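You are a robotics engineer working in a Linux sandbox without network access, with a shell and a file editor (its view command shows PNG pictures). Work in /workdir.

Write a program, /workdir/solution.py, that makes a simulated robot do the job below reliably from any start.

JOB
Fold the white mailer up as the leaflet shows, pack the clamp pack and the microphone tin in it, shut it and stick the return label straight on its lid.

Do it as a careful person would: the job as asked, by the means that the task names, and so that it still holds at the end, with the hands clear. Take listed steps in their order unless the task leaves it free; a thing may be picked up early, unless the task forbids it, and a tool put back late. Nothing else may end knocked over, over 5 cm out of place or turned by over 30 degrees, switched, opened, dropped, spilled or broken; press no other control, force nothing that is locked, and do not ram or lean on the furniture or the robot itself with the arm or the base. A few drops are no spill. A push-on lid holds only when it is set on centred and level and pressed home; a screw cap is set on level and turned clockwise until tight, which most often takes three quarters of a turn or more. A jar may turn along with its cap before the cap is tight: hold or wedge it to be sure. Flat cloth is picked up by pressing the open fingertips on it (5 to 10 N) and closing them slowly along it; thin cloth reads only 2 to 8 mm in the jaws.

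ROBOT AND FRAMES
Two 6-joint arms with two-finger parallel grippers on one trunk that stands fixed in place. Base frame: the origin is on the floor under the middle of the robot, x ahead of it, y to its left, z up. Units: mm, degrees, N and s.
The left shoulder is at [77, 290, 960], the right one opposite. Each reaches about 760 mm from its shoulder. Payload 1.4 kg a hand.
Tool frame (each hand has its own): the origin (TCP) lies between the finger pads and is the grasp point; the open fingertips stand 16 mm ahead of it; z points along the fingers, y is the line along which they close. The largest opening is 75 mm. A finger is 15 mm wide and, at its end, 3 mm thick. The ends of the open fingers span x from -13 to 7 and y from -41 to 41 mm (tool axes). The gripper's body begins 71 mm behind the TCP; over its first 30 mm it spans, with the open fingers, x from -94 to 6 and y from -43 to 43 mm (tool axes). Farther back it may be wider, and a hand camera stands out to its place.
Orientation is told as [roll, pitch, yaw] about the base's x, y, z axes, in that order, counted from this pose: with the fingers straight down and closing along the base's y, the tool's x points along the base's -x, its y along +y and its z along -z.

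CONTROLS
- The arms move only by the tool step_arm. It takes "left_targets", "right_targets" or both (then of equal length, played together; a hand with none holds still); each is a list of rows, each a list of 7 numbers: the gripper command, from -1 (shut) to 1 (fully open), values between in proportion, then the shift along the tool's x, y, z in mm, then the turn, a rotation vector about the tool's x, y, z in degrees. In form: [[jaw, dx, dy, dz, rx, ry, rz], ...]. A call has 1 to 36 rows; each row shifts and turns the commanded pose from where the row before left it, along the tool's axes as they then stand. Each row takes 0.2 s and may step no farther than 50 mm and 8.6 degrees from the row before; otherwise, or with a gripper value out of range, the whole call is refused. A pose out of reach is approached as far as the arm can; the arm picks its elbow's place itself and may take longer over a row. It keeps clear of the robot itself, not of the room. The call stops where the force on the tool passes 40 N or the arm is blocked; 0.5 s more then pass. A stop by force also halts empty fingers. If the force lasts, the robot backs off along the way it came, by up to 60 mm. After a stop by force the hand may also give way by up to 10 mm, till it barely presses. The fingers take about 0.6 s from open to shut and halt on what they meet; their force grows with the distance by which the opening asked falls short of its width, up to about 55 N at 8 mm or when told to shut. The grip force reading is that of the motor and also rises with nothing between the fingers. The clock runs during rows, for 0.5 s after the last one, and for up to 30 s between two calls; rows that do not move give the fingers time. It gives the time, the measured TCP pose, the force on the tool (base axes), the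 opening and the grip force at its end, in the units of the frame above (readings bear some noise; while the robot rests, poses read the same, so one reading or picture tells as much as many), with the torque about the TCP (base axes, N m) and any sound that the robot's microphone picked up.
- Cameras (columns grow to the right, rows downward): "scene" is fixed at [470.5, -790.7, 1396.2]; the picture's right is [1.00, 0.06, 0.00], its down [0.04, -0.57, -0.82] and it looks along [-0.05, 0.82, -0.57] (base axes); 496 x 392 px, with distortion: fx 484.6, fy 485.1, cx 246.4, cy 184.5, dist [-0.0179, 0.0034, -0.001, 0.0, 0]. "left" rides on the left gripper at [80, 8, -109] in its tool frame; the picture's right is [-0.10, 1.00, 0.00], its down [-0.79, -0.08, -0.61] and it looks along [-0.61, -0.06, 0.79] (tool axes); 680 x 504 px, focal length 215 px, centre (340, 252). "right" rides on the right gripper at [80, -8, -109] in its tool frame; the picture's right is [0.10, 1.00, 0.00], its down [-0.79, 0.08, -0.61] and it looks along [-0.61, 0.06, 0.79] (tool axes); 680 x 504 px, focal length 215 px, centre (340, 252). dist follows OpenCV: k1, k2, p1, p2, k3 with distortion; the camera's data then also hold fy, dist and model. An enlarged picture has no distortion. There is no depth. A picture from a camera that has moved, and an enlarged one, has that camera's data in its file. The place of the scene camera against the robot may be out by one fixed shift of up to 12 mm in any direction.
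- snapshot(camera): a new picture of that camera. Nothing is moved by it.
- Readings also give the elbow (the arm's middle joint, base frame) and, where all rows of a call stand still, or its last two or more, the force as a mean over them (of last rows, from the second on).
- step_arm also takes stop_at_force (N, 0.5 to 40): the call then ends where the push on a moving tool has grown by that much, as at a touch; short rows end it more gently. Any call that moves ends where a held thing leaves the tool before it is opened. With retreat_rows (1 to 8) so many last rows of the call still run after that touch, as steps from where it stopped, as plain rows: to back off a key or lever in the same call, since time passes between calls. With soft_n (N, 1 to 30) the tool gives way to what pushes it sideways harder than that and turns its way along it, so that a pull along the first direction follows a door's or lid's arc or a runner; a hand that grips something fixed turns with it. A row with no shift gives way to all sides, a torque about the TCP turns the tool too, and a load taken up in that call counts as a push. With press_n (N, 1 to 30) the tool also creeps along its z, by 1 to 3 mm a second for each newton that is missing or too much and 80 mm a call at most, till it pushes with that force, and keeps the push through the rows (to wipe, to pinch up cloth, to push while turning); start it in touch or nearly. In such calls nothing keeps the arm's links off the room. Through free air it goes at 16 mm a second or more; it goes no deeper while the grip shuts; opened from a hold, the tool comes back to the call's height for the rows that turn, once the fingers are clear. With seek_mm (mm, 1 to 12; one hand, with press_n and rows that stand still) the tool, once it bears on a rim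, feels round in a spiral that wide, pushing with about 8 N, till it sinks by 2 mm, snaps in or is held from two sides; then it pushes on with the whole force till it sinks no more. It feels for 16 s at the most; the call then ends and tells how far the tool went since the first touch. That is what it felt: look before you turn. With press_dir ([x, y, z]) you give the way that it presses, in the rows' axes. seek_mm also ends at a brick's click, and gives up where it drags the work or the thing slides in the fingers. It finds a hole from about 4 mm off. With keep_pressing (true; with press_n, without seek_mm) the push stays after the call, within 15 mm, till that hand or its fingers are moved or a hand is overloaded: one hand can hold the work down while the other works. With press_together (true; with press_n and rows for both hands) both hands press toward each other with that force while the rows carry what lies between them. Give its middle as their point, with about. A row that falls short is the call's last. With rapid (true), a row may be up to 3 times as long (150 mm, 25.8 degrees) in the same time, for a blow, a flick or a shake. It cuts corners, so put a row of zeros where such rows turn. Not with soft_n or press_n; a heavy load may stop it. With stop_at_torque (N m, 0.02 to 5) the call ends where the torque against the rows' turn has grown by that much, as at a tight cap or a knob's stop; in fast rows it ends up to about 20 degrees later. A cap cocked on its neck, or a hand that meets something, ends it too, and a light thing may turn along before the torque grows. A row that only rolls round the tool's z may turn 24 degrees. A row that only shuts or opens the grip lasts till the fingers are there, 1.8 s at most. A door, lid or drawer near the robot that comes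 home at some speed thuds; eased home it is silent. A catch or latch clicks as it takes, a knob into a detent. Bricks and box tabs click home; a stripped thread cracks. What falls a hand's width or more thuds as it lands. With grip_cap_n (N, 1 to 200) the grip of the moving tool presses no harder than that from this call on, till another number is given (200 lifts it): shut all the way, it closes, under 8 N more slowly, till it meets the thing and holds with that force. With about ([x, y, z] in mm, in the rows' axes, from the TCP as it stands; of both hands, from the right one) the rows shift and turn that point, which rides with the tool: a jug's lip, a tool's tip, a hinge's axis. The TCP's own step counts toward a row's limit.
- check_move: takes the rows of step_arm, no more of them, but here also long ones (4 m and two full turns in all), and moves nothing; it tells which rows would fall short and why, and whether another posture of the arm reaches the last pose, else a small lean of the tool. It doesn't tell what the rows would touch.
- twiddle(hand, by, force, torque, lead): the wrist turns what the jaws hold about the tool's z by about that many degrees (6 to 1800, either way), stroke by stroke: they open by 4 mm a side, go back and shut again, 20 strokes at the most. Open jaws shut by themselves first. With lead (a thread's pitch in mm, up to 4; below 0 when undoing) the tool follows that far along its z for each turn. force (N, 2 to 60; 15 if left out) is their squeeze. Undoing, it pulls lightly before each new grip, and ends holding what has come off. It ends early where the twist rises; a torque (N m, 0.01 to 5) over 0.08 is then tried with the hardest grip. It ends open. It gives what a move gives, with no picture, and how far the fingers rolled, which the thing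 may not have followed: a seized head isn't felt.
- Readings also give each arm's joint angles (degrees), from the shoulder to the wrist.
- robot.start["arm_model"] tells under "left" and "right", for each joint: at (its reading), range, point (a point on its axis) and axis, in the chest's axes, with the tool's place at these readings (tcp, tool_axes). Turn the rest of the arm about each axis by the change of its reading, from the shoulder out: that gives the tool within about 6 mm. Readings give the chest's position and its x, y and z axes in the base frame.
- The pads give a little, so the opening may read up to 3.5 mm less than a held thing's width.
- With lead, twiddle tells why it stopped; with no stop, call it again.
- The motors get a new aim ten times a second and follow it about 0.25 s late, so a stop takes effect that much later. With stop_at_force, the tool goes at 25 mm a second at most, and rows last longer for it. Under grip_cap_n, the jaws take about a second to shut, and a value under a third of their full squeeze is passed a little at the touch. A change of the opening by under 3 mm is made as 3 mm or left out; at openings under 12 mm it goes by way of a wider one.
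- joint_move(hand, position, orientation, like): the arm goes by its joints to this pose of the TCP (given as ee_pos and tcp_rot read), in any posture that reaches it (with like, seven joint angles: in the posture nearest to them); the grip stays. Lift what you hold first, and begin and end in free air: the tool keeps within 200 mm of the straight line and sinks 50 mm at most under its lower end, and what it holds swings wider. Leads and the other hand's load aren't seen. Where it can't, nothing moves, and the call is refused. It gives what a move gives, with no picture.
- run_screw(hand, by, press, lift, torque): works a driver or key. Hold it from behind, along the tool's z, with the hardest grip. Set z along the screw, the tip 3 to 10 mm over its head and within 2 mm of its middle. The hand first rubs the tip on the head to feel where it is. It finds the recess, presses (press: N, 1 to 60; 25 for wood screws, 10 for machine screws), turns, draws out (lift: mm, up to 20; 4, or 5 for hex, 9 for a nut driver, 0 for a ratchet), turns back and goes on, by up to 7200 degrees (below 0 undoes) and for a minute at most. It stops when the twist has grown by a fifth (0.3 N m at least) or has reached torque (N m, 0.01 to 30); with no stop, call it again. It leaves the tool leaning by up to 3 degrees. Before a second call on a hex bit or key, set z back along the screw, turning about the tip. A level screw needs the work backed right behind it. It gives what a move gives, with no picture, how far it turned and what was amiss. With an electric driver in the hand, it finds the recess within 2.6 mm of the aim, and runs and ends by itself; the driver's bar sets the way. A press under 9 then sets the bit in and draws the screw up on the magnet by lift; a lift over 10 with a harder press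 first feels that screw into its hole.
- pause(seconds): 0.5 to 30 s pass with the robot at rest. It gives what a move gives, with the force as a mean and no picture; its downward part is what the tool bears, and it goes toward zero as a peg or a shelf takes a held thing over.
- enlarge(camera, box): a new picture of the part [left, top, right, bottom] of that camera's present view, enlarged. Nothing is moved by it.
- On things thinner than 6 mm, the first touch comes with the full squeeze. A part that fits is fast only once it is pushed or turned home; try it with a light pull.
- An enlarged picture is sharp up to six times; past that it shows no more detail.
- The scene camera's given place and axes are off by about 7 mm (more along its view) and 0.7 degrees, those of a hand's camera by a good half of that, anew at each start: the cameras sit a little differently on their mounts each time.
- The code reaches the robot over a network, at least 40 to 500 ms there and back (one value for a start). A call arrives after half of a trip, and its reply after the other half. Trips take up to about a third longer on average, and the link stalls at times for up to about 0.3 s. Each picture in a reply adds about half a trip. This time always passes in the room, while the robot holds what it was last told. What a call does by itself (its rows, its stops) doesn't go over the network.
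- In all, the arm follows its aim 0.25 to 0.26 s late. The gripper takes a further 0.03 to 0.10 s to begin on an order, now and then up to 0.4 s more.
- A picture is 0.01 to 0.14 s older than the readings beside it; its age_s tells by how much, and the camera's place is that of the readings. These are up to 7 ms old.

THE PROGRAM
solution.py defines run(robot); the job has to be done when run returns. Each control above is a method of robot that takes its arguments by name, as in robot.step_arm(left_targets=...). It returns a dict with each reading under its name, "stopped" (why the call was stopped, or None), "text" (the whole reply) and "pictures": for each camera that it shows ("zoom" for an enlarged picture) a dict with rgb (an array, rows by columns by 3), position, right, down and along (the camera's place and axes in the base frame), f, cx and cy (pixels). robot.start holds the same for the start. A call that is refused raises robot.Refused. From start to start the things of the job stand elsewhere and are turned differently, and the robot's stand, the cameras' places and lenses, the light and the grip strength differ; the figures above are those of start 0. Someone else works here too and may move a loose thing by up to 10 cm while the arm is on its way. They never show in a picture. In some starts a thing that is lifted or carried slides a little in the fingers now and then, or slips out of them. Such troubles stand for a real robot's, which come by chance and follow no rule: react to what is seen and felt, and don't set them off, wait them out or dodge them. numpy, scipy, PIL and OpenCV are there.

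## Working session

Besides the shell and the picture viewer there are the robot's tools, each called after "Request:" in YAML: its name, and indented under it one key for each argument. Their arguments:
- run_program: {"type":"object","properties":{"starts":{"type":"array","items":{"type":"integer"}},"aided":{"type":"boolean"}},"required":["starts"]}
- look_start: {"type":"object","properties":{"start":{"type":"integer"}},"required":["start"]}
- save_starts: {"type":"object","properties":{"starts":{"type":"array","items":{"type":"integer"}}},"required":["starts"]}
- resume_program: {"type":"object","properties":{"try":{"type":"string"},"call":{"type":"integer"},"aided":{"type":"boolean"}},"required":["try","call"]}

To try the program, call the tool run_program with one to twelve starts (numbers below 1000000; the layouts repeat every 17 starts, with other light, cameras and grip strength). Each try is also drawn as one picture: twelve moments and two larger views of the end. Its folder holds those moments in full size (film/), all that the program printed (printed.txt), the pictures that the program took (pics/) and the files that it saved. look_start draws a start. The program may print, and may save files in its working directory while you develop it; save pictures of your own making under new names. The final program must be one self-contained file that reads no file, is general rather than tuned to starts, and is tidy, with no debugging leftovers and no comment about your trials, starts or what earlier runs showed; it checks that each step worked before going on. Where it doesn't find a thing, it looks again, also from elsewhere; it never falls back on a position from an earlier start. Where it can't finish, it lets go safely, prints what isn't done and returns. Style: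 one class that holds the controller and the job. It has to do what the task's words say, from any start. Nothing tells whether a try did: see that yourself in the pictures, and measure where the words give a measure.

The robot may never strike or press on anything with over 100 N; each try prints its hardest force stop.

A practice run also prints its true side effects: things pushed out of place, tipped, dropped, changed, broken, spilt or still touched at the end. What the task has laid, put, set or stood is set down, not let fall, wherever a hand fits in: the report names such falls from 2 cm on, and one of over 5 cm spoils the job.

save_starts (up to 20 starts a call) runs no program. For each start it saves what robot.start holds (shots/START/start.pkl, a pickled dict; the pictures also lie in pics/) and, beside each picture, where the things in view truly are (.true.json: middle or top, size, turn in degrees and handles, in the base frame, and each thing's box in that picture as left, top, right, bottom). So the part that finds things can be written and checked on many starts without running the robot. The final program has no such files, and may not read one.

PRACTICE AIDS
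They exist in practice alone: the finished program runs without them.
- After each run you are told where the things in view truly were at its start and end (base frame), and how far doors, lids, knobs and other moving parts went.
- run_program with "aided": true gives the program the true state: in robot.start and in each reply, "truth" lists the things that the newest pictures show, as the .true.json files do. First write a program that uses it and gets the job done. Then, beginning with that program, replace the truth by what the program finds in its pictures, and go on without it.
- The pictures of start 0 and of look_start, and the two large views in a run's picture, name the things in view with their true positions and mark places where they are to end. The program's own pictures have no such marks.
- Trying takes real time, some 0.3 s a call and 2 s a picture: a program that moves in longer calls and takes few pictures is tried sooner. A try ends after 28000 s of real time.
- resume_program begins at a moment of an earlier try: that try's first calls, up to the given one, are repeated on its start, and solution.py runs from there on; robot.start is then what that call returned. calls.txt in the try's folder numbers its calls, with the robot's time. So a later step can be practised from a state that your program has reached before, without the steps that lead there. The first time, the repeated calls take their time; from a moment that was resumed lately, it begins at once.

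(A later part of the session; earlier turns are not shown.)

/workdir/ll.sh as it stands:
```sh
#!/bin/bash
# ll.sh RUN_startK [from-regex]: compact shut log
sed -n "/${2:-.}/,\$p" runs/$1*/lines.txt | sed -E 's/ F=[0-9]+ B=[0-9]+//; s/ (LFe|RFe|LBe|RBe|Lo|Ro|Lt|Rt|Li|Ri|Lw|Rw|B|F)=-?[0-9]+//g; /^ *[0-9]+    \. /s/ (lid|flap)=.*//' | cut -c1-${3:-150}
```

Request:
run_program:
  starts: [163,165,169,157,145,147]
  aided: true

```text
start 163: the program ran to its end; ended at 1250 s after 800 calls; force stops 1, the hardest at 40 N; side effects: none; picture: runs/097_start163/film.png
truly, at the start (base frame, mm): white mailer middle [249.0, 96.0, 741.0], turned -105.0 degrees; clamp pack middle [449.0, 230.0, 752.0], turned -3.0 degrees; white mailer inside top [253.0, 95.0, 743.0], turned -105.0 degrees; microphone tin middle [461.0, 325.0, 752.0], turned -7.0 degrees; return label middle [330.0, -317.0, 815.0], turned -68.0 degrees; white mailer right back ear middle [299.0, -23.0, 741.0], turned to 0.0 degrees (shut 90.0, open 0.0); white mailer right lid wing middle [379.0, -34.0, 741.0], turned to 0.0 degrees (shut 90.0, open 0.0); white mailer left back ear middle [351.0, 175.0, 741.0], turned to 0.0 degrees (shut 90.0, open 0.0); loan tray middle [455.0, 277.0, 744.0], turned -7.0 degrees; white mailer left inner wall middle [293.0, 265.0, 741.0], turned to -0.0 degrees (shut 90.0, open 0.0); white mailer left wall top middle [285.0, 235.0, 741.0], turned to -0.0 degrees (shut 90.0, open 0.0); white mailer left outer wall middle [277.0, 204.0, 741.0], turned to -0.0 degrees (shut 90.0, open 0.0); white mailer left lid wing middle [426.0, 145.0, 741.0], turned to 0.0 degrees (shut 90.0, open 0.0); white mailer right wall top middle [213.0, -43.0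, 741.0], turned to -0.0 degrees (shut 90.0, open 0.0); white mailer right inner wall middle [205.0, -73.0, 741.0], turned to -0.0 degrees (shut 90.0, open 0.0); white mailer right outer wall middle [221.0, -13.0, 741.0], turned to -0.0 degrees (shut 90.0, open 0.0)
truly, at the end (base frame, mm): white mailer middle [392.0, 49.0, 741.0], turned -87.0 degrees; clamp pack middle [387.0, 20.0, 751.0], turned 4.0 degrees; white mailer inside top [396.0, 49.0, 743.0], turned -87.0 degrees; microphone tin middle [383.0, 75.0, 751.0], turned -4.0 degrees; return label middle [386.0, -298.0, 816.0], turned -70.0 degrees; label feeder middle [367.0, -302.0, 777.0], turned -68.0 degrees; white mailer left wall top middle [388.0, 129.0, 799.0], turned to 80.3 degrees (shut 90.0, open 0.0); white mailer left front ear middle [358.0, 128.0, 769.0], turned to 89.5 degrees (shut 90.0, open 0.0); white mailer left outer wall middle [387.0, 133.0, 770.0], turned to 89.6 degrees (shut 90.0, open 0.0); white mailer left inner wall middle [388.0, 126.0, 772.0], turned to 98.9 degrees (shut 90.0, open 0.0); white mailer left lid wing middle [389.0, 121.0, 776.0], turned to 91.5 degrees (shut 90.0, open 0.0); loan tray middle [466.0, 278.0, 744.0], turned -3.0 degrees; white mailer lid middle [392.0, 49.0, 796.0], turned to 91.4 degrees (shut 90.0, open 0.0); white mailer front wall middle [340.0, 47.0, 770.0], turned to 89.2 degrees (shut 90.0, open 0.0); white mailer tuck flap middle [343.0, 47.0, 769.0], turned to 88.1 degrees (shut 90.0, open 0.0); white mailer right wall top middle [396.0, -31.0, 799.0], turned to 80.6 degrees (shut 90.0, open 0.0)
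truly, parts that move: white mailer right back ear turns from 90 (shut) to 0 (open) degrees: 0 at the start, 0 to 171.1 on the way, 89.5 at the end; white mailer right lid wing turns from 90 (shut) to 0 (open) degrees: 0 at the start, 0 to 172 on the way, 91.1 at the end; white mailer left back ear turns from 90 (shut) to 0 (open) degrees: 0 at the start, 0 to 172 on the way, 89.5 at the end; white mailer left inner wall turns from 90 (shut) to 0 (open) degrees: -0 at the start, -0 to 111.8 on the way, 98.9 at the end; white mailer left wall top turns from 90 (shut) to 0 (open) degrees: -0 at the start, -0 to 98.3 on the way, 80.3 at the end; white mailer left outer wall turns from 90 (shut) to 0 (open) degrees: -0 at the start, -0 to 90.5 on the way, 89.6 at the end; white mailer left lid wing turns from 90 (shut) to 0 (open) degrees: 0 at the start, 0 to 172 on the way, 91.5 at the end; white mailer right wall top turns from 90 (shut) to 0 (open) degrees: -0 at the start, -0 to 99 on the way, 80.6 at the end
trouble: stopped in row 15 (left hand): the force on the tool passed its limit at 40 N (the readings are from after the stop); the commanded pose is now the measured one
trouble: left hand out of reach, approached as far as the arm can: row 9 (row 9: the arm would meet the other arm; short by 16.0 mm and 0.0 degrees)
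trouble: the label is not in the fingers
trouble: a pose is out of reach
trouble: a pose is out of reach
trouble: a pose is out of reach
Stopped: the label is not straight on the shut lid. Not done: stick the label on.

start 165: the program ran to its end; ended at 1178 s after 662 calls; force stops 0; side effects: none; picture: runs/097_start165/film.png
truly, at the start (base frame, mm): white mailer middle [379.0, 10.0, 741.0], turned -55.0 degrees; clamp pack middle [443.0, 332.0, 752.0], turned 57.0 degrees; white mailer inside top [382.0, 12.0, 743.0], turned -55.0 degrees; microphone tin middle [366.0, 389.0, 752.0], turned 53.0 degrees; return label middle [355.0, -312.0, 815.0], turned -97.0 degrees; white mailer front wall middle [314.0, -36.0, 741.0], turned to 0.0 degrees (shut 90.0, open 0.0); white mailer right front ear middle [374.0, -119.0, 741.0], turned to -0.0 degrees (shut 90.0, open 0.0); white mailer right outer wall middle [443.0, -82.0, 741.0], turned to -0.0 degrees (shut 90.0, open 0.0); white mailer right wall top middle [462.0, -108.0, 741.0], turned to -0.0 degrees (shut 90.0, open 0.0); white mailer left front ear middle [256.0, 48.0, 741.0], turned to -0.0 degrees (shut 90.0, open 0.0); white mailer right inner wall middle [479.0, -133.0, 741.0], turned to -0.0 degrees (shut 90.0, open 0.0); white mailer left inner wall middle [278.0, 153.0, 741.0], turned to -0.0 degrees (shut 90.0, open 0.0); white mailer left outer wall middle [314.0, 101.0, 741.0], turned to -0.0 degrees (shut 90.0, open 0.0); white mailer back wall middle [444.0, 56.0, 741.0], turned to -0.0 degrees (shut 90.0, open 0.0); white mailer right back ear middle [502.0, -29.0, 741.0], turned to 0.0 degrees (shut 90.0, open 0.0); white mailer left wall top middle [296.0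, 127.0, 741.0], turned to -0.0 degrees (shut 90.0, open 0.0)
truly, at the end (base frame, mm): white mailer middle [405.0, 35.0, 741.0], turned -92.0 degrees; clamp pack middle [399.0, 7.0, 751.0], turned -3.0 degrees; white mailer inside top [409.0, 35.0, 743.0], turned -92.0 degrees; microphone tin middle [400.0, 64.0, 751.0], turned 34.0 degrees; return label middle [402.0, 35.0, 798.0], turned -93.0 degrees; label feeder middle [396.0, -316.0, 777.0], turned -97.0 degrees; loan tray middle [404.0, 360.0, 744.0], turned 53.0 degrees; white mailer left wall top middle [407.0, 115.0, 799.0], turned to 81.6 degrees (shut 90.0, open 0.0); white mailer left front ear middle [378.0, 116.0, 769.0], turned to 89.5 degrees (shut 90.0, open 0.0); white mailer left outer wall middle [407.0, 118.0, 770.0], turned to 89.6 degrees (shut 90.0, open 0.0); white mailer left inner wall middle [407.0, 111.0, 772.0], turned to 97.6 degrees (shut 90.0, open 0.0); white mailer left lid wing middle [408.0, 106.0, 776.0], turned to 91.7 degrees (shut 90.0, open 0.0); white mailer front wall middle [353.0, 36.0, 770.0], turned to 89.3 degrees (shut 90.0, open 0.0); white mailer tuck flap middle [356.0, 36.0, 769.0], turned to 88.0 degrees (shut 90.0, open 0.0); white mailer lid middle [405.0, 35.0, 796.0], turned to 91.5 degrees (shut 90.0, open 0.0); white mailer right wall top middle [402.0, -45.0, 799.0], turned to 79.4 degrees (shut 90.0, open 0.0)
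truly, parts that move: white mailer front wall turns from 90 (shut) to 0 (open) degrees: 0 at the start, 0 to 160.9 on the way, 89.3 at the end; white mailer right front ear turns from 90 (shut) to 0 (open) degrees: -0 at the start, -77.6 to 172 on the way, 89.5 at the end; white mailer right outer wall turns from 90 (shut) to 0 (open) degrees: -0 at the start, -0 to 90.6 on the way, 89.6 at the end; white mailer right wall top turns from 90 (shut) to 0 (open) degrees: -0 at the start, -0 to 99.1 on the way, 79.4 at the end; white mailer left front ear turns from 90 (shut) to 0 (open) degrees: -0 at the start, -77.6 to 172 on the way, 89.5 at the end; white mailer right inner wall turns from 90 (shut) to 0 (open) degrees: -0 at the start, -0 to 101.5 on the way, 99.8 at the end; white mailer left inner wall turns from 90 (shut) to 0 (open) degrees: -0 at the start, -0 to 100.2 on the way, 97.6 at the end; white mailer left outer wall turns from 90 (shut) to 0 (open) degrees: -0 at the start, -0 to 90.5 on the way, 89.6 at the end
trouble: right hand out of reach, approached as far as the arm can: row 2 (row 2: joint 4 at its end (1 is at the shoulder); short by 16.0 mm and 3.0 degrees)

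start 169: the program ran to its end; ended at 1441 s after 898 calls; force stops 0; side effects: ml label is still touched; picture: runs/097_start169/film.png
truly, at the start (base frame, mm): white mailer middle [272.0, 2.0, 741.0], turned -67.0 degrees; clamp pack middle [346.0, 419.0, 752.0], turned 162.0 degrees; white mailer inside top [276.0, 4.0, 743.0], turned -67.0 degrees; microphone tin middle [310.0, 330.0, 752.0], turned 158.0 degrees; return label middle [298.0, -301.0, 815.0], turned -88.0 degrees; white mailer right outer wall middle [317.0, -101.0, 741.0], turned to -0.0 degrees (shut 90.0, open 0.0); white mailer right front ear middle [241.0, -123.0, 741.0], turned to -0.0 degrees (shut 90.0, open 0.0); white mailer front wall middle [199.0, -29.0, 741.0], turned to 0.0 degrees (shut 90.0, open 0.0); white mailer right wall top middle [329.0, -130.0, 741.0], turned to -0.0 degrees (shut 90.0, open 0.0); white mailer right back ear middle [385.0, -60.0, 741.0], turned to 0.0 degrees (shut 90.0, open 0.0); white mailer back wall middle [346.0, 34.0, 741.0], turned to -0.0 degrees (shut 90.0, open 0.0); white mailer right inner wall middle [342.0, -158.0, 741.0], turned to -0.0 degrees (shut 90.0, open 0.0); white mailer left front ear middle [159.0, 65.0, 741.0], turned to -0.0 degrees (shut 90.0, open 0.0); white mailer left outer wall middle [228.0, 105.0, 741.0], turned to -0.0 degrees (shut 90.0, open 0.0); white mailer left back ear middle [304.0, 127.0, 741.0], turned to 0.0 degrees (shut 90.0, open 0.0); white mailer right lid wing middle [455.0, -20.0, 741.0], turned to 0.0 degrees (shut 90.0, open 0.0)
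truly, at the end (base frame, mm): white mailer middle [413.0, 46.0, 741.0], turned -87.0 degrees; clamp pack middle [408.0, 16.0, 751.0], turned -177.0 degrees; microphone tin middle [407.0, 72.0, 751.0], turned 108.0 degrees; return label middle [250.0, -305.0, 958.0], turned 179.0 degrees; label feeder middle [338.0, -299.0, 777.0], turned -88.0 degrees; loan tray middle [330.0, 374.0, 744.0], turned 158.0 degrees; white mailer left wall top middle [409.0, 126.0, 799.0], turned to 81.9 degrees (shut 90.0, open 0.0); white mailer left front ear middle [380.0, 125.0, 769.0], turned to 89.4 degrees (shut 90.0, open 0.0); white mailer left outer wall middle [409.0, 129.0, 770.0], turned to 89.6 degrees (shut 90.0, open 0.0); white mailer left inner wall middle [409.0, 122.0, 772.0], turned to 97.3 degrees (shut 90.0, open 0.0); white mailer left lid wing middle [410.0, 118.0, 776.0], turned to 91.4 degrees (shut 90.0, open 0.0); white mailer lid middle [414.0, 46.0, 796.0], turned to 91.3 degrees (shut 90.0, open 0.0); white mailer front wall middle [361.0, 43.0, 770.0], turned to 89.1 degrees (shut 90.0, open 0.0); white mailer tuck flap middle [364.0, 44.0, 769.0], turned to 88.2 degrees (shut 90.0, open 0.0); white mailer right wall top middle [417.0, -34.0, 799.0], turned to 80.9 degrees (shut 90.0, open 0.0); white mailer right front ear middle [388.0, -35.0, 769.0], turned to 89.4 degrees (shut 90.0, open 0.0)
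truly, parts that move: white mailer right outer wall turns from 90 (shut) to 0 (open) degrees: -0 at the start, -0 to 90.4 on the way, 89.6 at the end; white mailer right front ear turns from 90 (shut) to 0 (open) degrees: -0 at the start, -78.9 to 172 on the way, 89.4 at the end; white mailer front wall turns from 90 (shut) to 0 (open) degrees: 0 at the start, 0 to 161.7 on the way, 89.1 at the end; white mailer right wall top turns from 90 (shut) to 0 (open) degrees: -0 at the start, -0 to 99.4 on the way, 80.9 at the end; white mailer right back ear turns from 90 (shut) to 0 (open) degrees: 0 at the start, 0 to 170.1 on the way, 89.5 at the end; white mailer back wall turns from 90 (shut) to 0 (open) degrees: -0 at the start, -0.3 to 91.4 on the way, 91.3 at the end; white mailer right inner wall turns from 90 (shut) to 0 (open) degrees: -0 at the start, -0 to 101.9 on the way, 98.3 at the end; white mailer left front ear turns from 90 (shut) to 0 (open) degrees: -0 at the start, -78.9 to 172 on the way, 89.4 at the end
trouble: left hand out of reach, approached as far as the arm can: row 1 (row 1: the arm would meet the other arm; short by 14.0 mm and 0.0 degrees)
trouble: a pose is out of reach
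trouble: the return label is not to be seen
trouble: the return label is not to be seen
trouble: the return label is not to be seen
Stopped: the label is not straight on the shut lid. Not done: stick the label on.

start 157: the program ran to its end; ended at 1075 s after 705 calls; force stops 0; side effects: none; picture: runs/097_start157/film.png
truly, at the start (base frame, mm): white mailer middle [419.0, -56.0, 741.0], turned -113.0 degrees; clamp pack middle [552.0, 277.0, 752.0], turned -140.0 degrees; white mailer inside top [423.0, -58.0, 743.0], turned -113.0 degrees; microphone tin middle [608.0, 199.0, 752.0], turned -144.0 degrees; return label middle [565.0, -444.0, 815.0], turned -76.0 degrees; white mailer left front ear middle [387.0, 69.0, 741.0], turned to -0.0 degrees (shut 90.0, open 0.0); white mailer front wall middle [346.0, -25.0, 741.0], turned to 0.0 degrees (shut 90.0, open 0.0); white mailer left outer wall middle [463.0, 47.0, 741.0], turned to -0.0 degrees (shut 90.0, open 0.0); white mailer left wall top middle [476.0, 76.0, 741.0], turned to -0.0 degrees (shut 90.0, open 0.0); white mailer left inner wall middle [488.0, 104.0, 741.0], turned to -0.0 degrees (shut 90.0, open 0.0); white mailer right front ear middle [306.0, -119.0, 741.0], turned to -0.0 degrees (shut 90.0, open 0.0); white mailer left back ear middle [532.0, 7.0, 741.0], turned to 0.0 degrees (shut 90.0, open 0.0); white mailer back wall middle [493.0, -88.0, 741.0], turned to -0.0 degrees (shut 90.0, open 0.0); white mailer right outer wall middle [375.0, -159.0, 741.0], turned to -0.0 degrees (shut 90.0, open 0.0); loan tray middle [580.0, 238.0, 744.0], turned -144.0 degrees; white mailer right wall top middle [362.0, -188.0, 741.0], turned to -0.0 degrees (shut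 90.0, open 0.0)
truly, at the end (base frame, mm): white mailer middle [397.0, 43.0, 741.0], turned -89.0 degrees; clamp pack middle [395.0, 13.0, 751.0], turned -179.0 degrees; white mailer inside top [401.0, 43.0, 743.0], turned -89.0 degrees; microphone tin middle [395.0, 70.0, 751.0], turned -133.0 degrees; return label middle [458.0, -197.0, 740.0], turned 170.0 degrees; white mailer left wall top middle [396.0, 124.0, 799.0], turned to 81.4 degrees (shut 90.0, open 0.0); white mailer left front ear middle [366.0, 123.0, 769.0], turned to 89.4 degrees (shut 90.0, open 0.0); white mailer left outer wall middle [396.0, 127.0, 770.0], turned to 89.6 degrees (shut 90.0, open 0.0); white mailer left inner wall middle [396.0, 120.0, 772.0], turned to 97.8 degrees (shut 90.0, open 0.0); white mailer left lid wing middle [397.0, 115.0, 776.0], turned to 90.7 degrees (shut 90.0, open 0.0); white mailer lid middle [397.0, 43.0, 796.0], turned to 91.4 degrees (shut 90.0, open 0.0); white mailer front wall middle [345.0, 43.0, 770.0], turned to 89.2 degrees (shut 90.0, open 0.0); white mailer tuck flap middle [348.0, 43.0, 769.0], turned to 88.1 degrees (shut 90.0, open 0.0); white mailer right wall top middle [397.0, -37.0, 799.0], turned to 78.1 degrees (shut 90.0, open 0.0); white mailer right front ear middle [368.0, -37.0, 769.0], turned to 89.5 degrees (shut 90.0, open 0.0); white mailer right outer wall middle [397.0, -40.0, 770.0], turned to 89.6 degrees (shut 90.0, open 0.0)
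truly, parts that move: white mailer left front ear turns from 90 (shut) to 0 (open) degrees: -0 at the start, -78.2 to 172 on the way, 89.4 at the end; white mailer front wall turns from 90 (shut) to 0 (open) degrees: 0 at the start, 0 to 161 on the way, 89.2 at the end; white mailer left outer wall turns from 90 (shut) to 0 (open) degrees: -0 at the start, -0 to 90.5 on the way, 89.6 at the end; white mailer left wall top turns from 90 (shut) to 0 (open) degrees: -0 at the start, -0 to 98.7 on the way, 81.4 at the end; white mailer left inner wall turns from 90 (shut) to 0 (open) degrees: -0 at the start, -0 to 101.7 on the way, 97.8 at the end; white mailer right front ear turns from 90 (shut) to 0 (open) degrees: -0 at the start, -78.2 to 172 on the way, 89.5 at the end; white mailer left back ear turns from 90 (shut) to 0 (open) degrees: 0 at the start, 0 to 169.9 on the way, 89.5 at the end; white mailer back wall turns from 90 (shut) to 0 (open) degrees: -0 at the start, -0.3 to 91.3 on the way, 91.2 at the end
trouble: the clamp pack has slipped out of the fingers
trouble: a pose is out of reach
trouble: the return label is not to be seen
trouble: the return label is not to be seen
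trouble: the return label is not to be seen
Stopped: the label is not straight on the shut lid. Not done: stick the label on.

start 145: the program ran to its end; ended at 1107 s after 652 calls; force stops 0; side effects: none; picture: runs/097_start145/film.png
truly, at the start (base frame, mm): white mailer middle [403.0, -72.0, 741.0], turned -35.0 degrees; clamp pack middle [454.0, 357.0, 752.0], turned -155.0 degrees; white mailer inside top [406.0, -69.0, 743.0], turned -35.0 degrees; microphone tin middle [489.0, 268.0, 752.0], turned -159.0 degrees; return label middle [431.0, -337.0, 815.0], turned -98.0 degrees; white mailer front wall middle [358.0, -137.0, 741.0], turned to 0.0 degrees (shut 90.0, open 0.0); white mailer left front ear middle [274.0, -77.0, 741.0], turned to -0.0 degrees (shut 90.0, open 0.0); white mailer left outer wall middle [312.0, -7.0, 741.0], turned to -0.0 degrees (shut 90.0, open 0.0); white mailer left wall top middle [286.0, 11.0, 741.0], turned to -0.0 degrees (shut 90.0, open 0.0); white mailer left back ear middle [365.0, 51.0, 741.0], turned to 0.0 degrees (shut 90.0, open 0.0); white mailer right front ear middle [442.0, -195.0, 741.0], turned to -0.0 degrees (shut 90.0, open 0.0); white mailer left inner wall middle [261.0, 29.0, 741.0], turned to -0.0 degrees (shut 90.0, open 0.0); white mailer left lid wing middle [419.0, 111.0, 741.0], turned to 0.0 degrees (shut 90.0, open 0.0); white mailer back wall middle [450.0, -6.0, 741.0], turned to -0.0 degrees (shut 90.0, open 0.0); white mailer right outer wall middle [495.0, -136.0, 741.0], turned to -0.0 degrees (shut 90.0, open 0.0); white mailer right wall top middle [521.0, -155.0, 741.0], turned to -0.0 degrees (shut 90.0, open 0.0)
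truly, at the end (base frame, mm): white mailer middle [385.0, 56.0, 741.0], turned -87.0 degrees; clamp pack middle [385.0, 26.0, 751.0], turned -177.0 degrees; white mailer inside top [389.0, 56.0, 743.0], turned -87.0 degrees; microphone tin middle [381.0, 86.0, 751.0], turned -153.0 degrees; return label middle [386.0, 59.0, 798.0], turned -87.0 degrees; white mailer left wall top middle [381.0, 136.0, 799.0], turned to 81.3 degrees (shut 90.0, open 0.0); label feeder middle [471.0, -342.0, 777.0], turned -98.0 degrees; white mailer left front ear middle [352.0, 135.0, 769.0], turned to 89.4 degrees (shut 90.0, open 0.0); white mailer left outer wall middle [381.0, 139.0, 770.0], turned to 89.6 degrees (shut 90.0, open 0.0); white mailer left inner wall middle [381.0, 132.0, 772.0], turned to 97.9 degrees (shut 90.0, open 0.0); white mailer left lid wing middle [383.0, 128.0, 776.0], turned to 90.9 degrees (shut 90.0, open 0.0); loan tray middle [472.0, 312.0, 744.0], turned -159.0 degrees; white mailer lid middle [385.0, 56.0, 796.0], turned to 91.5 degrees (shut 90.0, open 0.0); white mailer front wall middle [333.0, 54.0, 770.0], turned to 89.3 degrees (shut 90.0, open 0.0); white mailer tuck flap middle [336.0, 54.0, 769.0], turned to 88.0 degrees (shut 90.0, open 0.0); white mailer right wall top middle [389.0, -24.0, 799.0], turned to 79.0 degrees (shut 90.0, open 0.0)
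truly, parts that move: white mailer front wall turns from 90 (shut) to 0 (open) degrees: 0 at the start, 0 to 161.5 on the way, 89.3 at the end; white mailer left front ear turns from 90 (shut) to 0 (open) degrees: -0 at the start, -78.9 to 172 on the way, 89.4 at the end; white mailer left outer wall turns from 90 (shut) to 0 (open) degrees: -0 at the start, -0 to 90.4 on the way, 89.6 at the end; white mailer left wall top turns from 90 (shut) to 0 (open) degrees: -0 at the start, -0 to 98.7 on the way, 81.3 at the end; white mailer left back ear turns from 90 (shut) to 0 (open) degrees: 0 at the start, 0 to 172 on the way, 89.5 at the end; white mailer right front ear turns from 90 (shut) to 0 (open) degrees: -0 at the start, -78.9 to 172 on the way, 89.5 at the end; white mailer left inner wall turns from 90 (shut) to 0 (open) degrees: -0 at the start, -0 to 100.3 on the way, 97.9 at the end; white mailer left lid wing turns from 90 (shut) to 0 (open) degrees: 0 at the start, 0 to 172 on the way, 90.9 at the end
trouble: the microphone tin has been moved

start 147: the program ran to its end; ended at 1213 s after 675 calls; force stops 0; side effects: none; picture: runs/097_start147/film.png
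truly, at the start (base frame, mm): white mailer middle [311.0, -12.0, 741.0], turned -81.0 degrees; clamp pack middle [278.0, 298.0, 752.0], turned -55.0 degrees; white mailer inside top [315.0, -12.0, 743.0], turned -81.0 degrees; microphone tin middle [361.0, 347.0, 752.0], turned -59.0 degrees; return label middle [330.0, -316.0, 815.0], turned -122.0 degrees; white mailer left inner wall middle [284.0, 160.0, 741.0], turned to -0.0 degrees (shut 90.0, open 0.0); white mailer left wall top middle [289.0, 130.0, 741.0], turned to -0.0 degrees (shut 90.0, open 0.0); white mailer left back ear middle [373.0, 101.0, 741.0], turned to 0.0 degrees (shut 90.0, open 0.0); white mailer left outer wall middle [294.0, 98.0, 741.0], turned to -0.0 degrees (shut 90.0, open 0.0); white mailer left lid wing middle [454.0, 103.0, 741.0], turned to 0.0 degrees (shut 90.0, open 0.0); loan tray middle [319.0, 322.0, 744.0], turned -59.0 degrees; white mailer front wall middle [232.0, -25.0, 741.0], turned to 0.0 degrees (shut 90.0, open 0.0); white mailer right front ear middle [249.0, -126.0, 741.0], turned to -0.0 degrees (shut 90.0, open 0.0); white mailer right outer wall middle [328.0, -123.0, 741.0], turned to -0.0 degrees (shut 90.0, open 0.0); white mailer left front ear middle [218.0, 77.0, 741.0], turned to -0.0 degrees (shut 90.0, open 0.0); white mailer right wall top middle [333.0, -155.0, 741.0], turned to -0.0 degrees (shut 90.0, open 0.0)
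truly, at the end (base frame, mm): white mailer middle [394.0, 46.0, 741.0], turned -83.0 degrees; clamp pack middle [396.0, 16.0, 751.0], turned 5.0 degrees; white mailer inside top [398.0, 47.0, 743.0], turned -83.0 degrees; microphone tin middle [388.0, 73.0, 751.0], turned -62.0 degrees; return label middle [394.0, 50.0, 798.0], turned -83.0 degrees; label feeder middle [364.0, -338.0, 777.0], turned -122.0 degrees; loan tray middle [319.0, 322.0, 744.0], turned -59.0 degrees; white mailer left wall top middle [385.0, 126.0, 799.0], turned to 81.4 degrees (shut 90.0, open 0.0); white mailer left front ear middle [355.0, 123.0, 769.0], turned to 89.4 degrees (shut 90.0, open 0.0); white mailer left outer wall middle [384.0, 129.0, 770.0], turned to 89.6 degrees (shut 90.0, open 0.0); white mailer left inner wall middle [385.0, 122.0, 772.0], turned to 97.8 degrees (shut 90.0, open 0.0); white mailer left lid wing middle [387.0, 117.0, 776.0], turned to 92.1 degrees (shut 90.0, open 0.0); white mailer lid middle [394.0, 46.0, 796.0], turned to 91.4 degrees (shut 90.0, open 0.0); white mailer front wall middle [342.0, 40.0, 770.0], turned to 89.2 degrees (shut 90.0, open 0.0); white mailer tuck flap middle [345.0, 41.0, 769.0], turned to 88.1 degrees (shut 90.0, open 0.0); white mailer right wall top middle [403.0, -33.0, 799.0], turned to 78.1 degrees (shut 90.0, open 0.0)
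truly, parts that move: white mailer left inner wall turns from 90 (shut) to 0 (open) degrees: -0 at the start, -0 to 110.6 on the way, 97.8 at the end; white mailer left wall top turns from 90 (shut) to 0 (open) degrees: -0 at the start, -0 to 99.3 on the way, 81.4 at the end; white mailer left back ear turns from 90 (shut) to 0 (open) degrees: 0 at the start, 0 to 172 on the way, 89.5 at the end; white mailer left outer wall turns from 90 (shut) to 0 (open) degrees: -0 at the start, -0 to 90.5 on the way, 89.6 at the end; white mailer left lid wing turns from 90 (shut) to 0 (open) degrees: 0 at the start, 0 to 172 on the way, 92.1 at the end; white mailer front wall turns from 90 (shut) to 0 (open) degrees: 0 at the start, 0 to 161.7 on the way, 89.2 at the end; white mailer right front ear turns from 90 (shut) to 0 (open) degrees: -0 at the start, -78.9 to 172 on the way, 89.5 at the end; white mailer right outer wall turns from 90 (shut) to 0 (open) degrees: -0 at the start, -0 to 90.5 on the way, 89.6 at the end
trouble: right hand out of reach, approached as far as the arm can: row 1 (row 1: joint 4 at its end (1 is at the shoulder); short by 13.0 mm and 2.0 degrees)
```

```bash
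cd /workdir; for k in 163 169 157; do echo == $k; ./ll.sh 097_start$k "> lid" 170 | head -60; done; cat dev/things.py
```

```text
== 163
718 > lid @391,46,2 lid=91 flap=88 |box 0,0,1 y0 t0
720   match return label 0.52 err [ 66.1 276.9   0.5] true yaw -71 tilt 0
   find return label 0.52 [382.  -40.  815.5] 0
722   match return label 0.44 err [265.7 205.7   0.5] true yaw -71 tilt 0
   find return label 0.44 [ 584.  -104.   815.5] 100
724   match return label 0.78 err [-8.  -2.6  0.5] true yaw -71 tilt 0
   find return label 0.78 [ 318.  -322.   815.5] 20
   warmth -0.021506423 0.42601395
   stance 22 12
730   match return label 0.69 err [-10.   -3.5   0.5] true yaw -71 tilt 0
   refind 0.69 [-2. -1.  0.] 1
734 pinch R(-114,-375,73) d(6,3,3) r(0,-1,0) F(-2,-0,-0) w0 lid=91 flap=88 |box 0,0,1 y0 t0
740   match return label 0.16 err [ 51.  335.7  76.5] true yaw -73 tilt 0
   held 0.16 -70 34.99999999999983 25.000000000000114 25
740 trouble in stick_label: the label is not in the fingers L(-8,209,136) d(1,-0,-1) r(-0,0,1) F(-1,-0,-0) w0 R(-11,-19,160) d(-1,4,-2) r(0,0,0) F(-2,-3,-0) w0 lid=91 fla
752   see q0.37 moved 1 err 0,-1,0 lid=92
   on lid 0.000 41.59056
754   match return label 0.83 err [-6.1 -3.2 -0.5] true yaw -73 tilt 0
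   find return label 0.83 [ 376.  -304.   815.5] 20
   warmth 0.3875395 0.10063009
   stance 22 32
754 trouble in stick_label: a pose is out of reach L(-11,209,135) d(2,-0,0) r(-0,0,0) F(-3,-1,-1) w25 R(-5,-356,209) d(1,-1,2) r(-0,-0,-0) F(2,0,1) w0 lid=91 flap=88 |box
766   see q0.40 moved 1 err 0,0,0 lid=92/91
   on lid 0.000 22.301615
768   match return label 0.83 err [-6.2 -5.2 -0.5] true yaw -73 tilt 0
   find return label 0.83 [ 376.  -306.   815.5] 20
   warmth 0.40066478 0.104627386
   stance 22 32
768 trouble in stick_label: a pose is out of reach L(-12,211,134) d(2,0,1) r(-0,0,1) F(-2,-2,0) w50 R(-3,-355,208) d(-1,-2,3) r(-0,-1,-0) F(2,1,-0) w0 lid=91 flap=88 |box
780   see q0.41 moved 0 err 0,0,0 lid=92/91
   on lid 0.000 31.422539
782   match return label 0.82 err [-6.1 -3.2 -0.5] true yaw -73 tilt 0
   find return label 0.82 [ 376.  -304.   815.5] 20
   warmth 0.37847853 0.10445075
   stance 22 32
782 trouble in stick_label: a pose is out of reach L(-11,211,135) d(1,-0,0) r(-0,0,0) F(-2,1,-0) w75 R(-3,-354,207) d(-1,-2,3) r(-1,-1,-0) F(1,-0,-1) w0 lid=91 flap=88 |b
794   see q0.41 moved 1 err 1,0,0 lid=92/91
   on lid 0.000 21.279495
794 STOPPED the label is not straight on the shut lid lid=91 flap=88 |box 1,0,1 y0 t0
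== 169
791 > lid @402,52,4 lid=91 flap=88 |box 1,-0,1 y-0 t0
793   match return label 0.49 err [120.1 257.5   0.5] true yaw -91 tilt 0
   find return label 0.49 [394.  -32.  815.5] 4
795   match return label 0.44 err [344.7 171.8   0.5] true yaw -91 tilt 0
   find return label 0.44 [ 624.  -102.   815.5] 8
797   match return label 0.78 err [-4.1 -2.5  0.5] true yaw -91 tilt 0
   find return label 0.78 [ 288.  -300.   815.5] 4
   warmth -0.029037569 0.43440515
   stance 38 24
803   match return label 0.77 err [-4.1 -2.5  0.5] true yaw -91 tilt 0
   refind 0.77 [0. 0. 0.] -2
809 pinch R(-157,-344,86) d(-2,2,-3) r(2,1,-0) F(-1,1,1) w0 lid=91 flap=88 |box 1,-0,1 y-0 t0
815   match return label 0.39 err [ 0.  -5.5 -6.6] true yaw -151 tilt 77
   held 0.39 -70 31.99999999999985 -7.999999999999968 2
815 trouble in stick_label: a pose is out of reach L(-1,216,136) d(1,0,-1) r(-0,0,1) F(-2,-0,0) w0 R(-10,-14,161) d(-2,-1,-3) r(0,0,-1) F(-4,-4,-2) w0 lid=91 flap=88 |box
826   see q0.38 moved 1 err 0,-1,-0 lid=92
   on lid 0.000 -41.100212
828   match return label 0.49 err [  13.5  270.6 -101.5] true yaw 176 tilt 91
   find return label 0.49 [394.  -32.  815.5] 4
830   match return label 0.42 err [ 145.6  195.2 -108.5] true yaw 176 tilt 91
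   find return label 0.42 [ 626.  -102.   815.5] 8
832   match return label 0.48 err [  98.7  288.9 -105.5] true yaw 176 tilt 91
   find return label 0.48 [386.  -32.  815.5] 4
834   match return label 0.44 err [ 136.4  285.9 -107.5] true yaw 176 tilt 91
   find return label 0.44 [ 544.  -122.   815.5] 100
836   match return label 0.49 err [ -10.7  211.8 -104.5] true yaw 176 tilt 91
   find return label 0.49 [396.  -24.  815.5] 4
836 trouble in stick_label: the return label is not to be seen L(-13,208,136) d(2,1,-1) r(-0,0,1) F(-2,1,0) w25 R(-2,-288,209) d(0,1,1) r(0,-1,-0) F(2,0,0) w0 lid=91 flap
848   see q0.39 moved 2 err 0,1,-0 lid=91/91
   on lid 0.000 -40.706512
850   match return label 0.48 err [  14.   272.6 -101.5] true yaw 177 tilt 91
   find return label 0.48 [394.  -32.  815.5] 4
852   match return label 0.44 err [  80.7  208.6 -105.5] true yaw 176 tilt 91
   find return label 0.44 [558.  -94.  815.5] 96
854   match return label 0.47 err [  99.   286.8 -106.5] true yaw 176 tilt 91
   find return label 0.47 [386.  -32.  815.5] 4
856   match return label 0.44 err [ 210.2  273.5 -107.5] true yaw 176 tilt 91
   find return label 0.44 [ 616.  -128.   815.5] 8
858   match return label 0.49 err [  -7.5  210.7 -102.5] true yaw 176 tilt 91
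   find return label 0.49 [396.  -24.  815.5] 4
858 trouble in stick_label: the return label is not to be seen L(-10,210,137) d(1,2,-2) r(-0,0,0) F(-2,1,-1) w50 R(-3,-285,208) d(1,-0,2) r(-0,-1,-0) F(1,-0,-1) w0 lid=91
870   see q0.40 moved 2 err 0,-0,-0 lid=92/91
   on lid 0.000 -40.06049
872   match return label 0.49 err [  16.7  275.4 -102.5] true yaw 177 tilt 91
   find return label 0.49 [396.  -32.  815.5] 4
874   match return label 0.42 err [  82.3  209.6 -105.5] true yaw 176 tilt 91
   find return label 0.42 [558.  -96.  815.5] 96
876   match return label 0.48 err [ 102.6  288.7 -104.5] true yaw 176 tilt 91
   find return label 0.48 [386.  -32.  815.5] 4
878   match return label 0.44 err [ 142.5  287.5 -106.5] true yaw 176 tilt 91
   find return label 0.44 [ 548.  -122.   815.5] 96
880   match return label 0.48 err [  -7.   208.6 -102.5] true yaw 177 tilt 90
   find return label 0.48 [396.  -24.  815.5] 4
880 trouble in stick_label: the return label is not to be seen L(-10,208,136) d(0,0,-1) r(-0,0,0) F(-2,1,-0) w75 R(-2,-285,209) d(0,-2,1) r(0,-1,-0) F(3,0,0) w0 lid=91 fl
892   see q0.39 moved 0 err 0,-1,-0 lid=92/91
   on lid 0.000 -43.279545
892 STOPPED the label is not straight on the shut lid lid=91 flap=88 |box 0,-1,1 y-0 t0
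== 157
607 > lid @399,53,2 lid=91 flap=88 |box -1,-2,1 y1 t0
609   match return label 0.77 err [-3.8 -3.5  0.5] true yaw -76 tilt 0
   find return label 0.77 [ 578.  -434.   815.5] 16
   warmth 0.03157407 0.3508436
   stance 45 24
613   match return label 0.75 err [-2.7 -2.6  0.5] true yaw -76 tilt 0
   refind 0.75 [1. 1. 0.] -1
617 pinch R(145,-499,88) d(-1,2,-7) r(0,1,-0) F(-3,1,2) w0 lid=91 flap=88 |box -1,-2,1 y1 t0
622   match return label 0.36 err [  5.   -4.7 -10.3] true yaw -151 tilt 77
   held 0.36 -70 41.99999999999984 -3.9999999999999463 1
622 trouble in stick_label: a pose is out of reach L(-8,203,137) d(1,2,-2) r(-0,0,0) F(-1,0,1) w0 R(-14,-18,161) d(2,3,-3) r(0,-0,-0) F(-4,-4,-1) w0 lid=91 flap=88 |box -
633   see q0.37 moved 0 err -1,-2,1 lid=92
   on lid 0.000 43.960754
635   match return label 0.48 err [ 236.4  107.3 -109.5] true yaw 178 tilt 91
   find return label 0.48 [ 654.  -190.   815.5] 92
637   match return label 0.49 err [ 157.4  110.1 -112.5] true yaw 178 tilt 90
   find return label 0.49 [ 664.  -192.   815.5] 92
639   match return label 0.45 err [  71.3  300.3 -107.5] true yaw 178 tilt 90
   find return label 0.45 [388.  -28.  815.5] 0
641   match return label 0.45 err [ 220.7  194.1 -110.5] true yaw 179 tilt 90
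   find return label 0.45 [ 660.  -218.   815.5] 92
643   match return label 0.44 err [ -23.2  227.8 -110.5] true yaw 179 tilt 90
   find return label 0.44 [410.   -8.  815.5] 92
643 trouble in stick_label: the return label is not to be seen L(-10,209,138) d(0,1,-3) r(-0,1,0) F(-2,-0,0) w25 R(10,-289,208) d(1,1,3) r(-0,-1,-1) F(5,0,1) w0 lid=91 fl
655   see q0.39 moved 1 err -2,-1,1 lid=92/91
   on lid 0.000 39.355305
657   match return label 0.47 err [ 236.6  110.9 -108.5] true yaw 178 tilt 90
   find return label 0.47 [ 654.  -190.   815.5] 92
659   match return label 0.51 err [ 159.5  113.9 -114.5] true yaw 179 tilt 90
   find return label 0.51 [ 664.  -192.   815.5] 92
661   match return label 0.44 err [  72.8  300.1 -106.5] true yaw 179 tilt 90
   find return label 0.44 [388.  -28.  815.5] 0
663   match return label 0.45 err [ 219.   192.9 -107.5] true yaw 178 tilt 90
   find return label 0.45 [ 658.  -218.   815.5] 92
665   match return label 0.44 err [ -38.4  216.4 -108.5] true yaw 179 tilt 90
   find return label 0.44 [394.  -22.  815.5] 0
665 trouble in stick_label: the return label is not to be seen L(-10,209,138) d(-0,2,-3) r(-0,1,0) F(-1,0,0) w50 R(9,-290,207) d(1,2,4) r(-0,-1,-0) F(3,0,0) w0 lid=91 fla
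677   see q0.39 moved 1 err -1,-2,1 lid=92/91
   on lid 0.000 -44.579815
679   match return label 0.45 err [187.  -11.9  75.5] true yaw 170 tilt 0
   find return label 0.45 [ 654.  -192.   815.5] 92
681   match return label 0.52 err [195.  -12.2  75.5] true yaw 170 tilt 0
   find return label 0.52 [ 662.  -192.   815.5] 92
683   match return label 0.49 err [-63.7 -28.7  75.5] true yaw 170 tilt 0
   find return label 0.49 [ 404.  -218.   815.5] 84
685   match return label 0.46 err [190.1 -38.   75.5] true yaw 170 tilt 0
   find return label 0.46 [ 658.  -218.   815.5] 92
687   match return label 0.45 err [-66.6 167.5  75.5] true yaw 170 tilt 0
   find return label 0.45 [394.  -22.  815.5] 0
687 trouble in stick_label: the return label is not to be seen L(-10,208,137) d(1,1,-2) r(-0,0,0) F(-2,-0,-1) w75 R(9,-289,207) d(2,0,4) r(0,-1,-0) F(0,0,-0) w0 lid=91 fl
699   see q0.40 moved 1 err -2,-2,1 lid=92/91
   on lid 0.000 43.192047
699 STOPPED the label is not straight on the shut lid lid=91 flap=88 |box -2,-2,1 y1 t0

    # ---------------------------------------------------------------- the things and the label

    def match(self, picture, name, origin, extent, cell, yaws, axes=np.eye(3)):
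        """Find a thing's outline on a plane, within `extent` of its origin; returns the score, the middle and the turn."""
        outline, tint = THINGS[name]
        size = int((np.linalg.norm(outline, axis=1).max() + 10) / cell)
        steps = cell * np.arange(-size - extent // cell, size + extent // cell + 1)
        grid = origin + steps[:, None, None] * axes[:, 0] + steps[:, None] * axes[:, 1]
        rgb = self.sample(self.tones(picture)[0], self.project(picture, grid))

        def directions(image):
            along, across = np.gradient(cv2.GaussianBlur(image, (0, 0), 0.8), axis=(0, 1))
            return (along + 1j * across) ** 2

        slope = np.nan_to_num(directions(np.log(rgb + 0.1)))
        slope = slope.sum(2) / (np.abs(slope).sum(2) + 0.003)
        features = np.nan_to_num(np.dstack([slope.real, slope.imag, np.clip(rgb @ tint, 0, 1)])).astype(np.float32)
        best = (-1.0, origin, 0.0)
        for yaw in yaws:
            inside = self.stencil(outline @ turn(z=yaw)[:2, :2].T / cell, size)
            around = cv2.dilate(inside, np.ones((2 * int(4 / cell) + 1,) * 2)) - inside
            rim = directions(inside) / np.abs(directions(inside)).sum()
            pattern = np.dstack([rim.real, rim.imag, inside / inside.sum() - 0.7 * around / around.sum()]).astype(np.float32)
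            scores = cv2.matchTemplate(features, pattern, cv2.TM_CCORR) / 2
            if scores.max() > best[0]:
                best = scores.max(), grid[size:, size:][np.unravel_index(scores.argmax(), scores.shape)], yaw
        return best

    def find(self, hand, name, top):
        """Look for a thing from above, from one place after another; returns the middle of its top, its turn and the picture."""
        for x, y, lean in ((400, 310, 20), (490, 310, 32), (310, 330, 8), (430, 420, 22), (420, 235, 26)):
            self.go(hand, (np.array([x, SIDE[hand] * y, top + 135]), turn(y=-lean) @ DOWN), jaw=0, rest=1)
            picture = self.look(hand)
            score, p, yaw = self.match(picture, name, np.array([440, SIDE[hand] * 260, top]), 290, 2, range(0, 180, 4))
            self.log('   find', name, '%.2f' % score, p, yaw)
            if score > 0.6:
                return p, yaw, picture
        raise RuntimeError('the %s is not to be seen' % name)

    def refind(self, hand, name, p, yaw):
        """The place of a thing, and by how much its turn was misjudged, from a hand that is about to take it."""
        score, near, turned = self.match(self.look_at(hand, p, 75), name, p, 20, 1, yaw + np.arange(-10, 11))
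        self.log('   refind', '%.2f' % score, near - p, turned - yaw)
        if score < 0.5 or np.linalg.norm(near - p) > 15:
            raise RuntimeError('the %s has been moved' % name)
        return near, turned - yaw

    def find_label(self, hand):
        """The middle of the label and its turn, counted along it toward the feeder, which is cooler in colour than the table."""
        p, yaw, picture = self.find(hand, 'return label', LABEL_TOP)
        patch = np.stack(np.meshgrid(np.linspace(65, 95, 5), np.linspace(-40, 40, 9), 0), -1)[:, :, 0]

        def warmth(angle):
            red, _, blue = self.sample(self.tones(picture)[0], self.project(picture, p + patch @ turn(z=angle).T)).T
            return np.nan_to_num((red - blue) / (red + blue + 0.05), nan=0.12).mean()

        self.log('   warmth', warmth(yaw), warmth(yaw - 180))
        return p, min((yaw, yaw - 180), key=warmth)

    def is_packed(self, name, pictures):
        score, p, _ = max((self.match(picture, name, self.at(0, 0, 20), 60, 1.5, range(0, 180, 6)) for picture in pictures),
                          key=lambda found: found[0])
        self.log('   packed', name, '%.2f' % score, self.local(p))
        return score > 0.42 and (np.abs(self.local(p)[:2]) < (35, 60)).all()
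```

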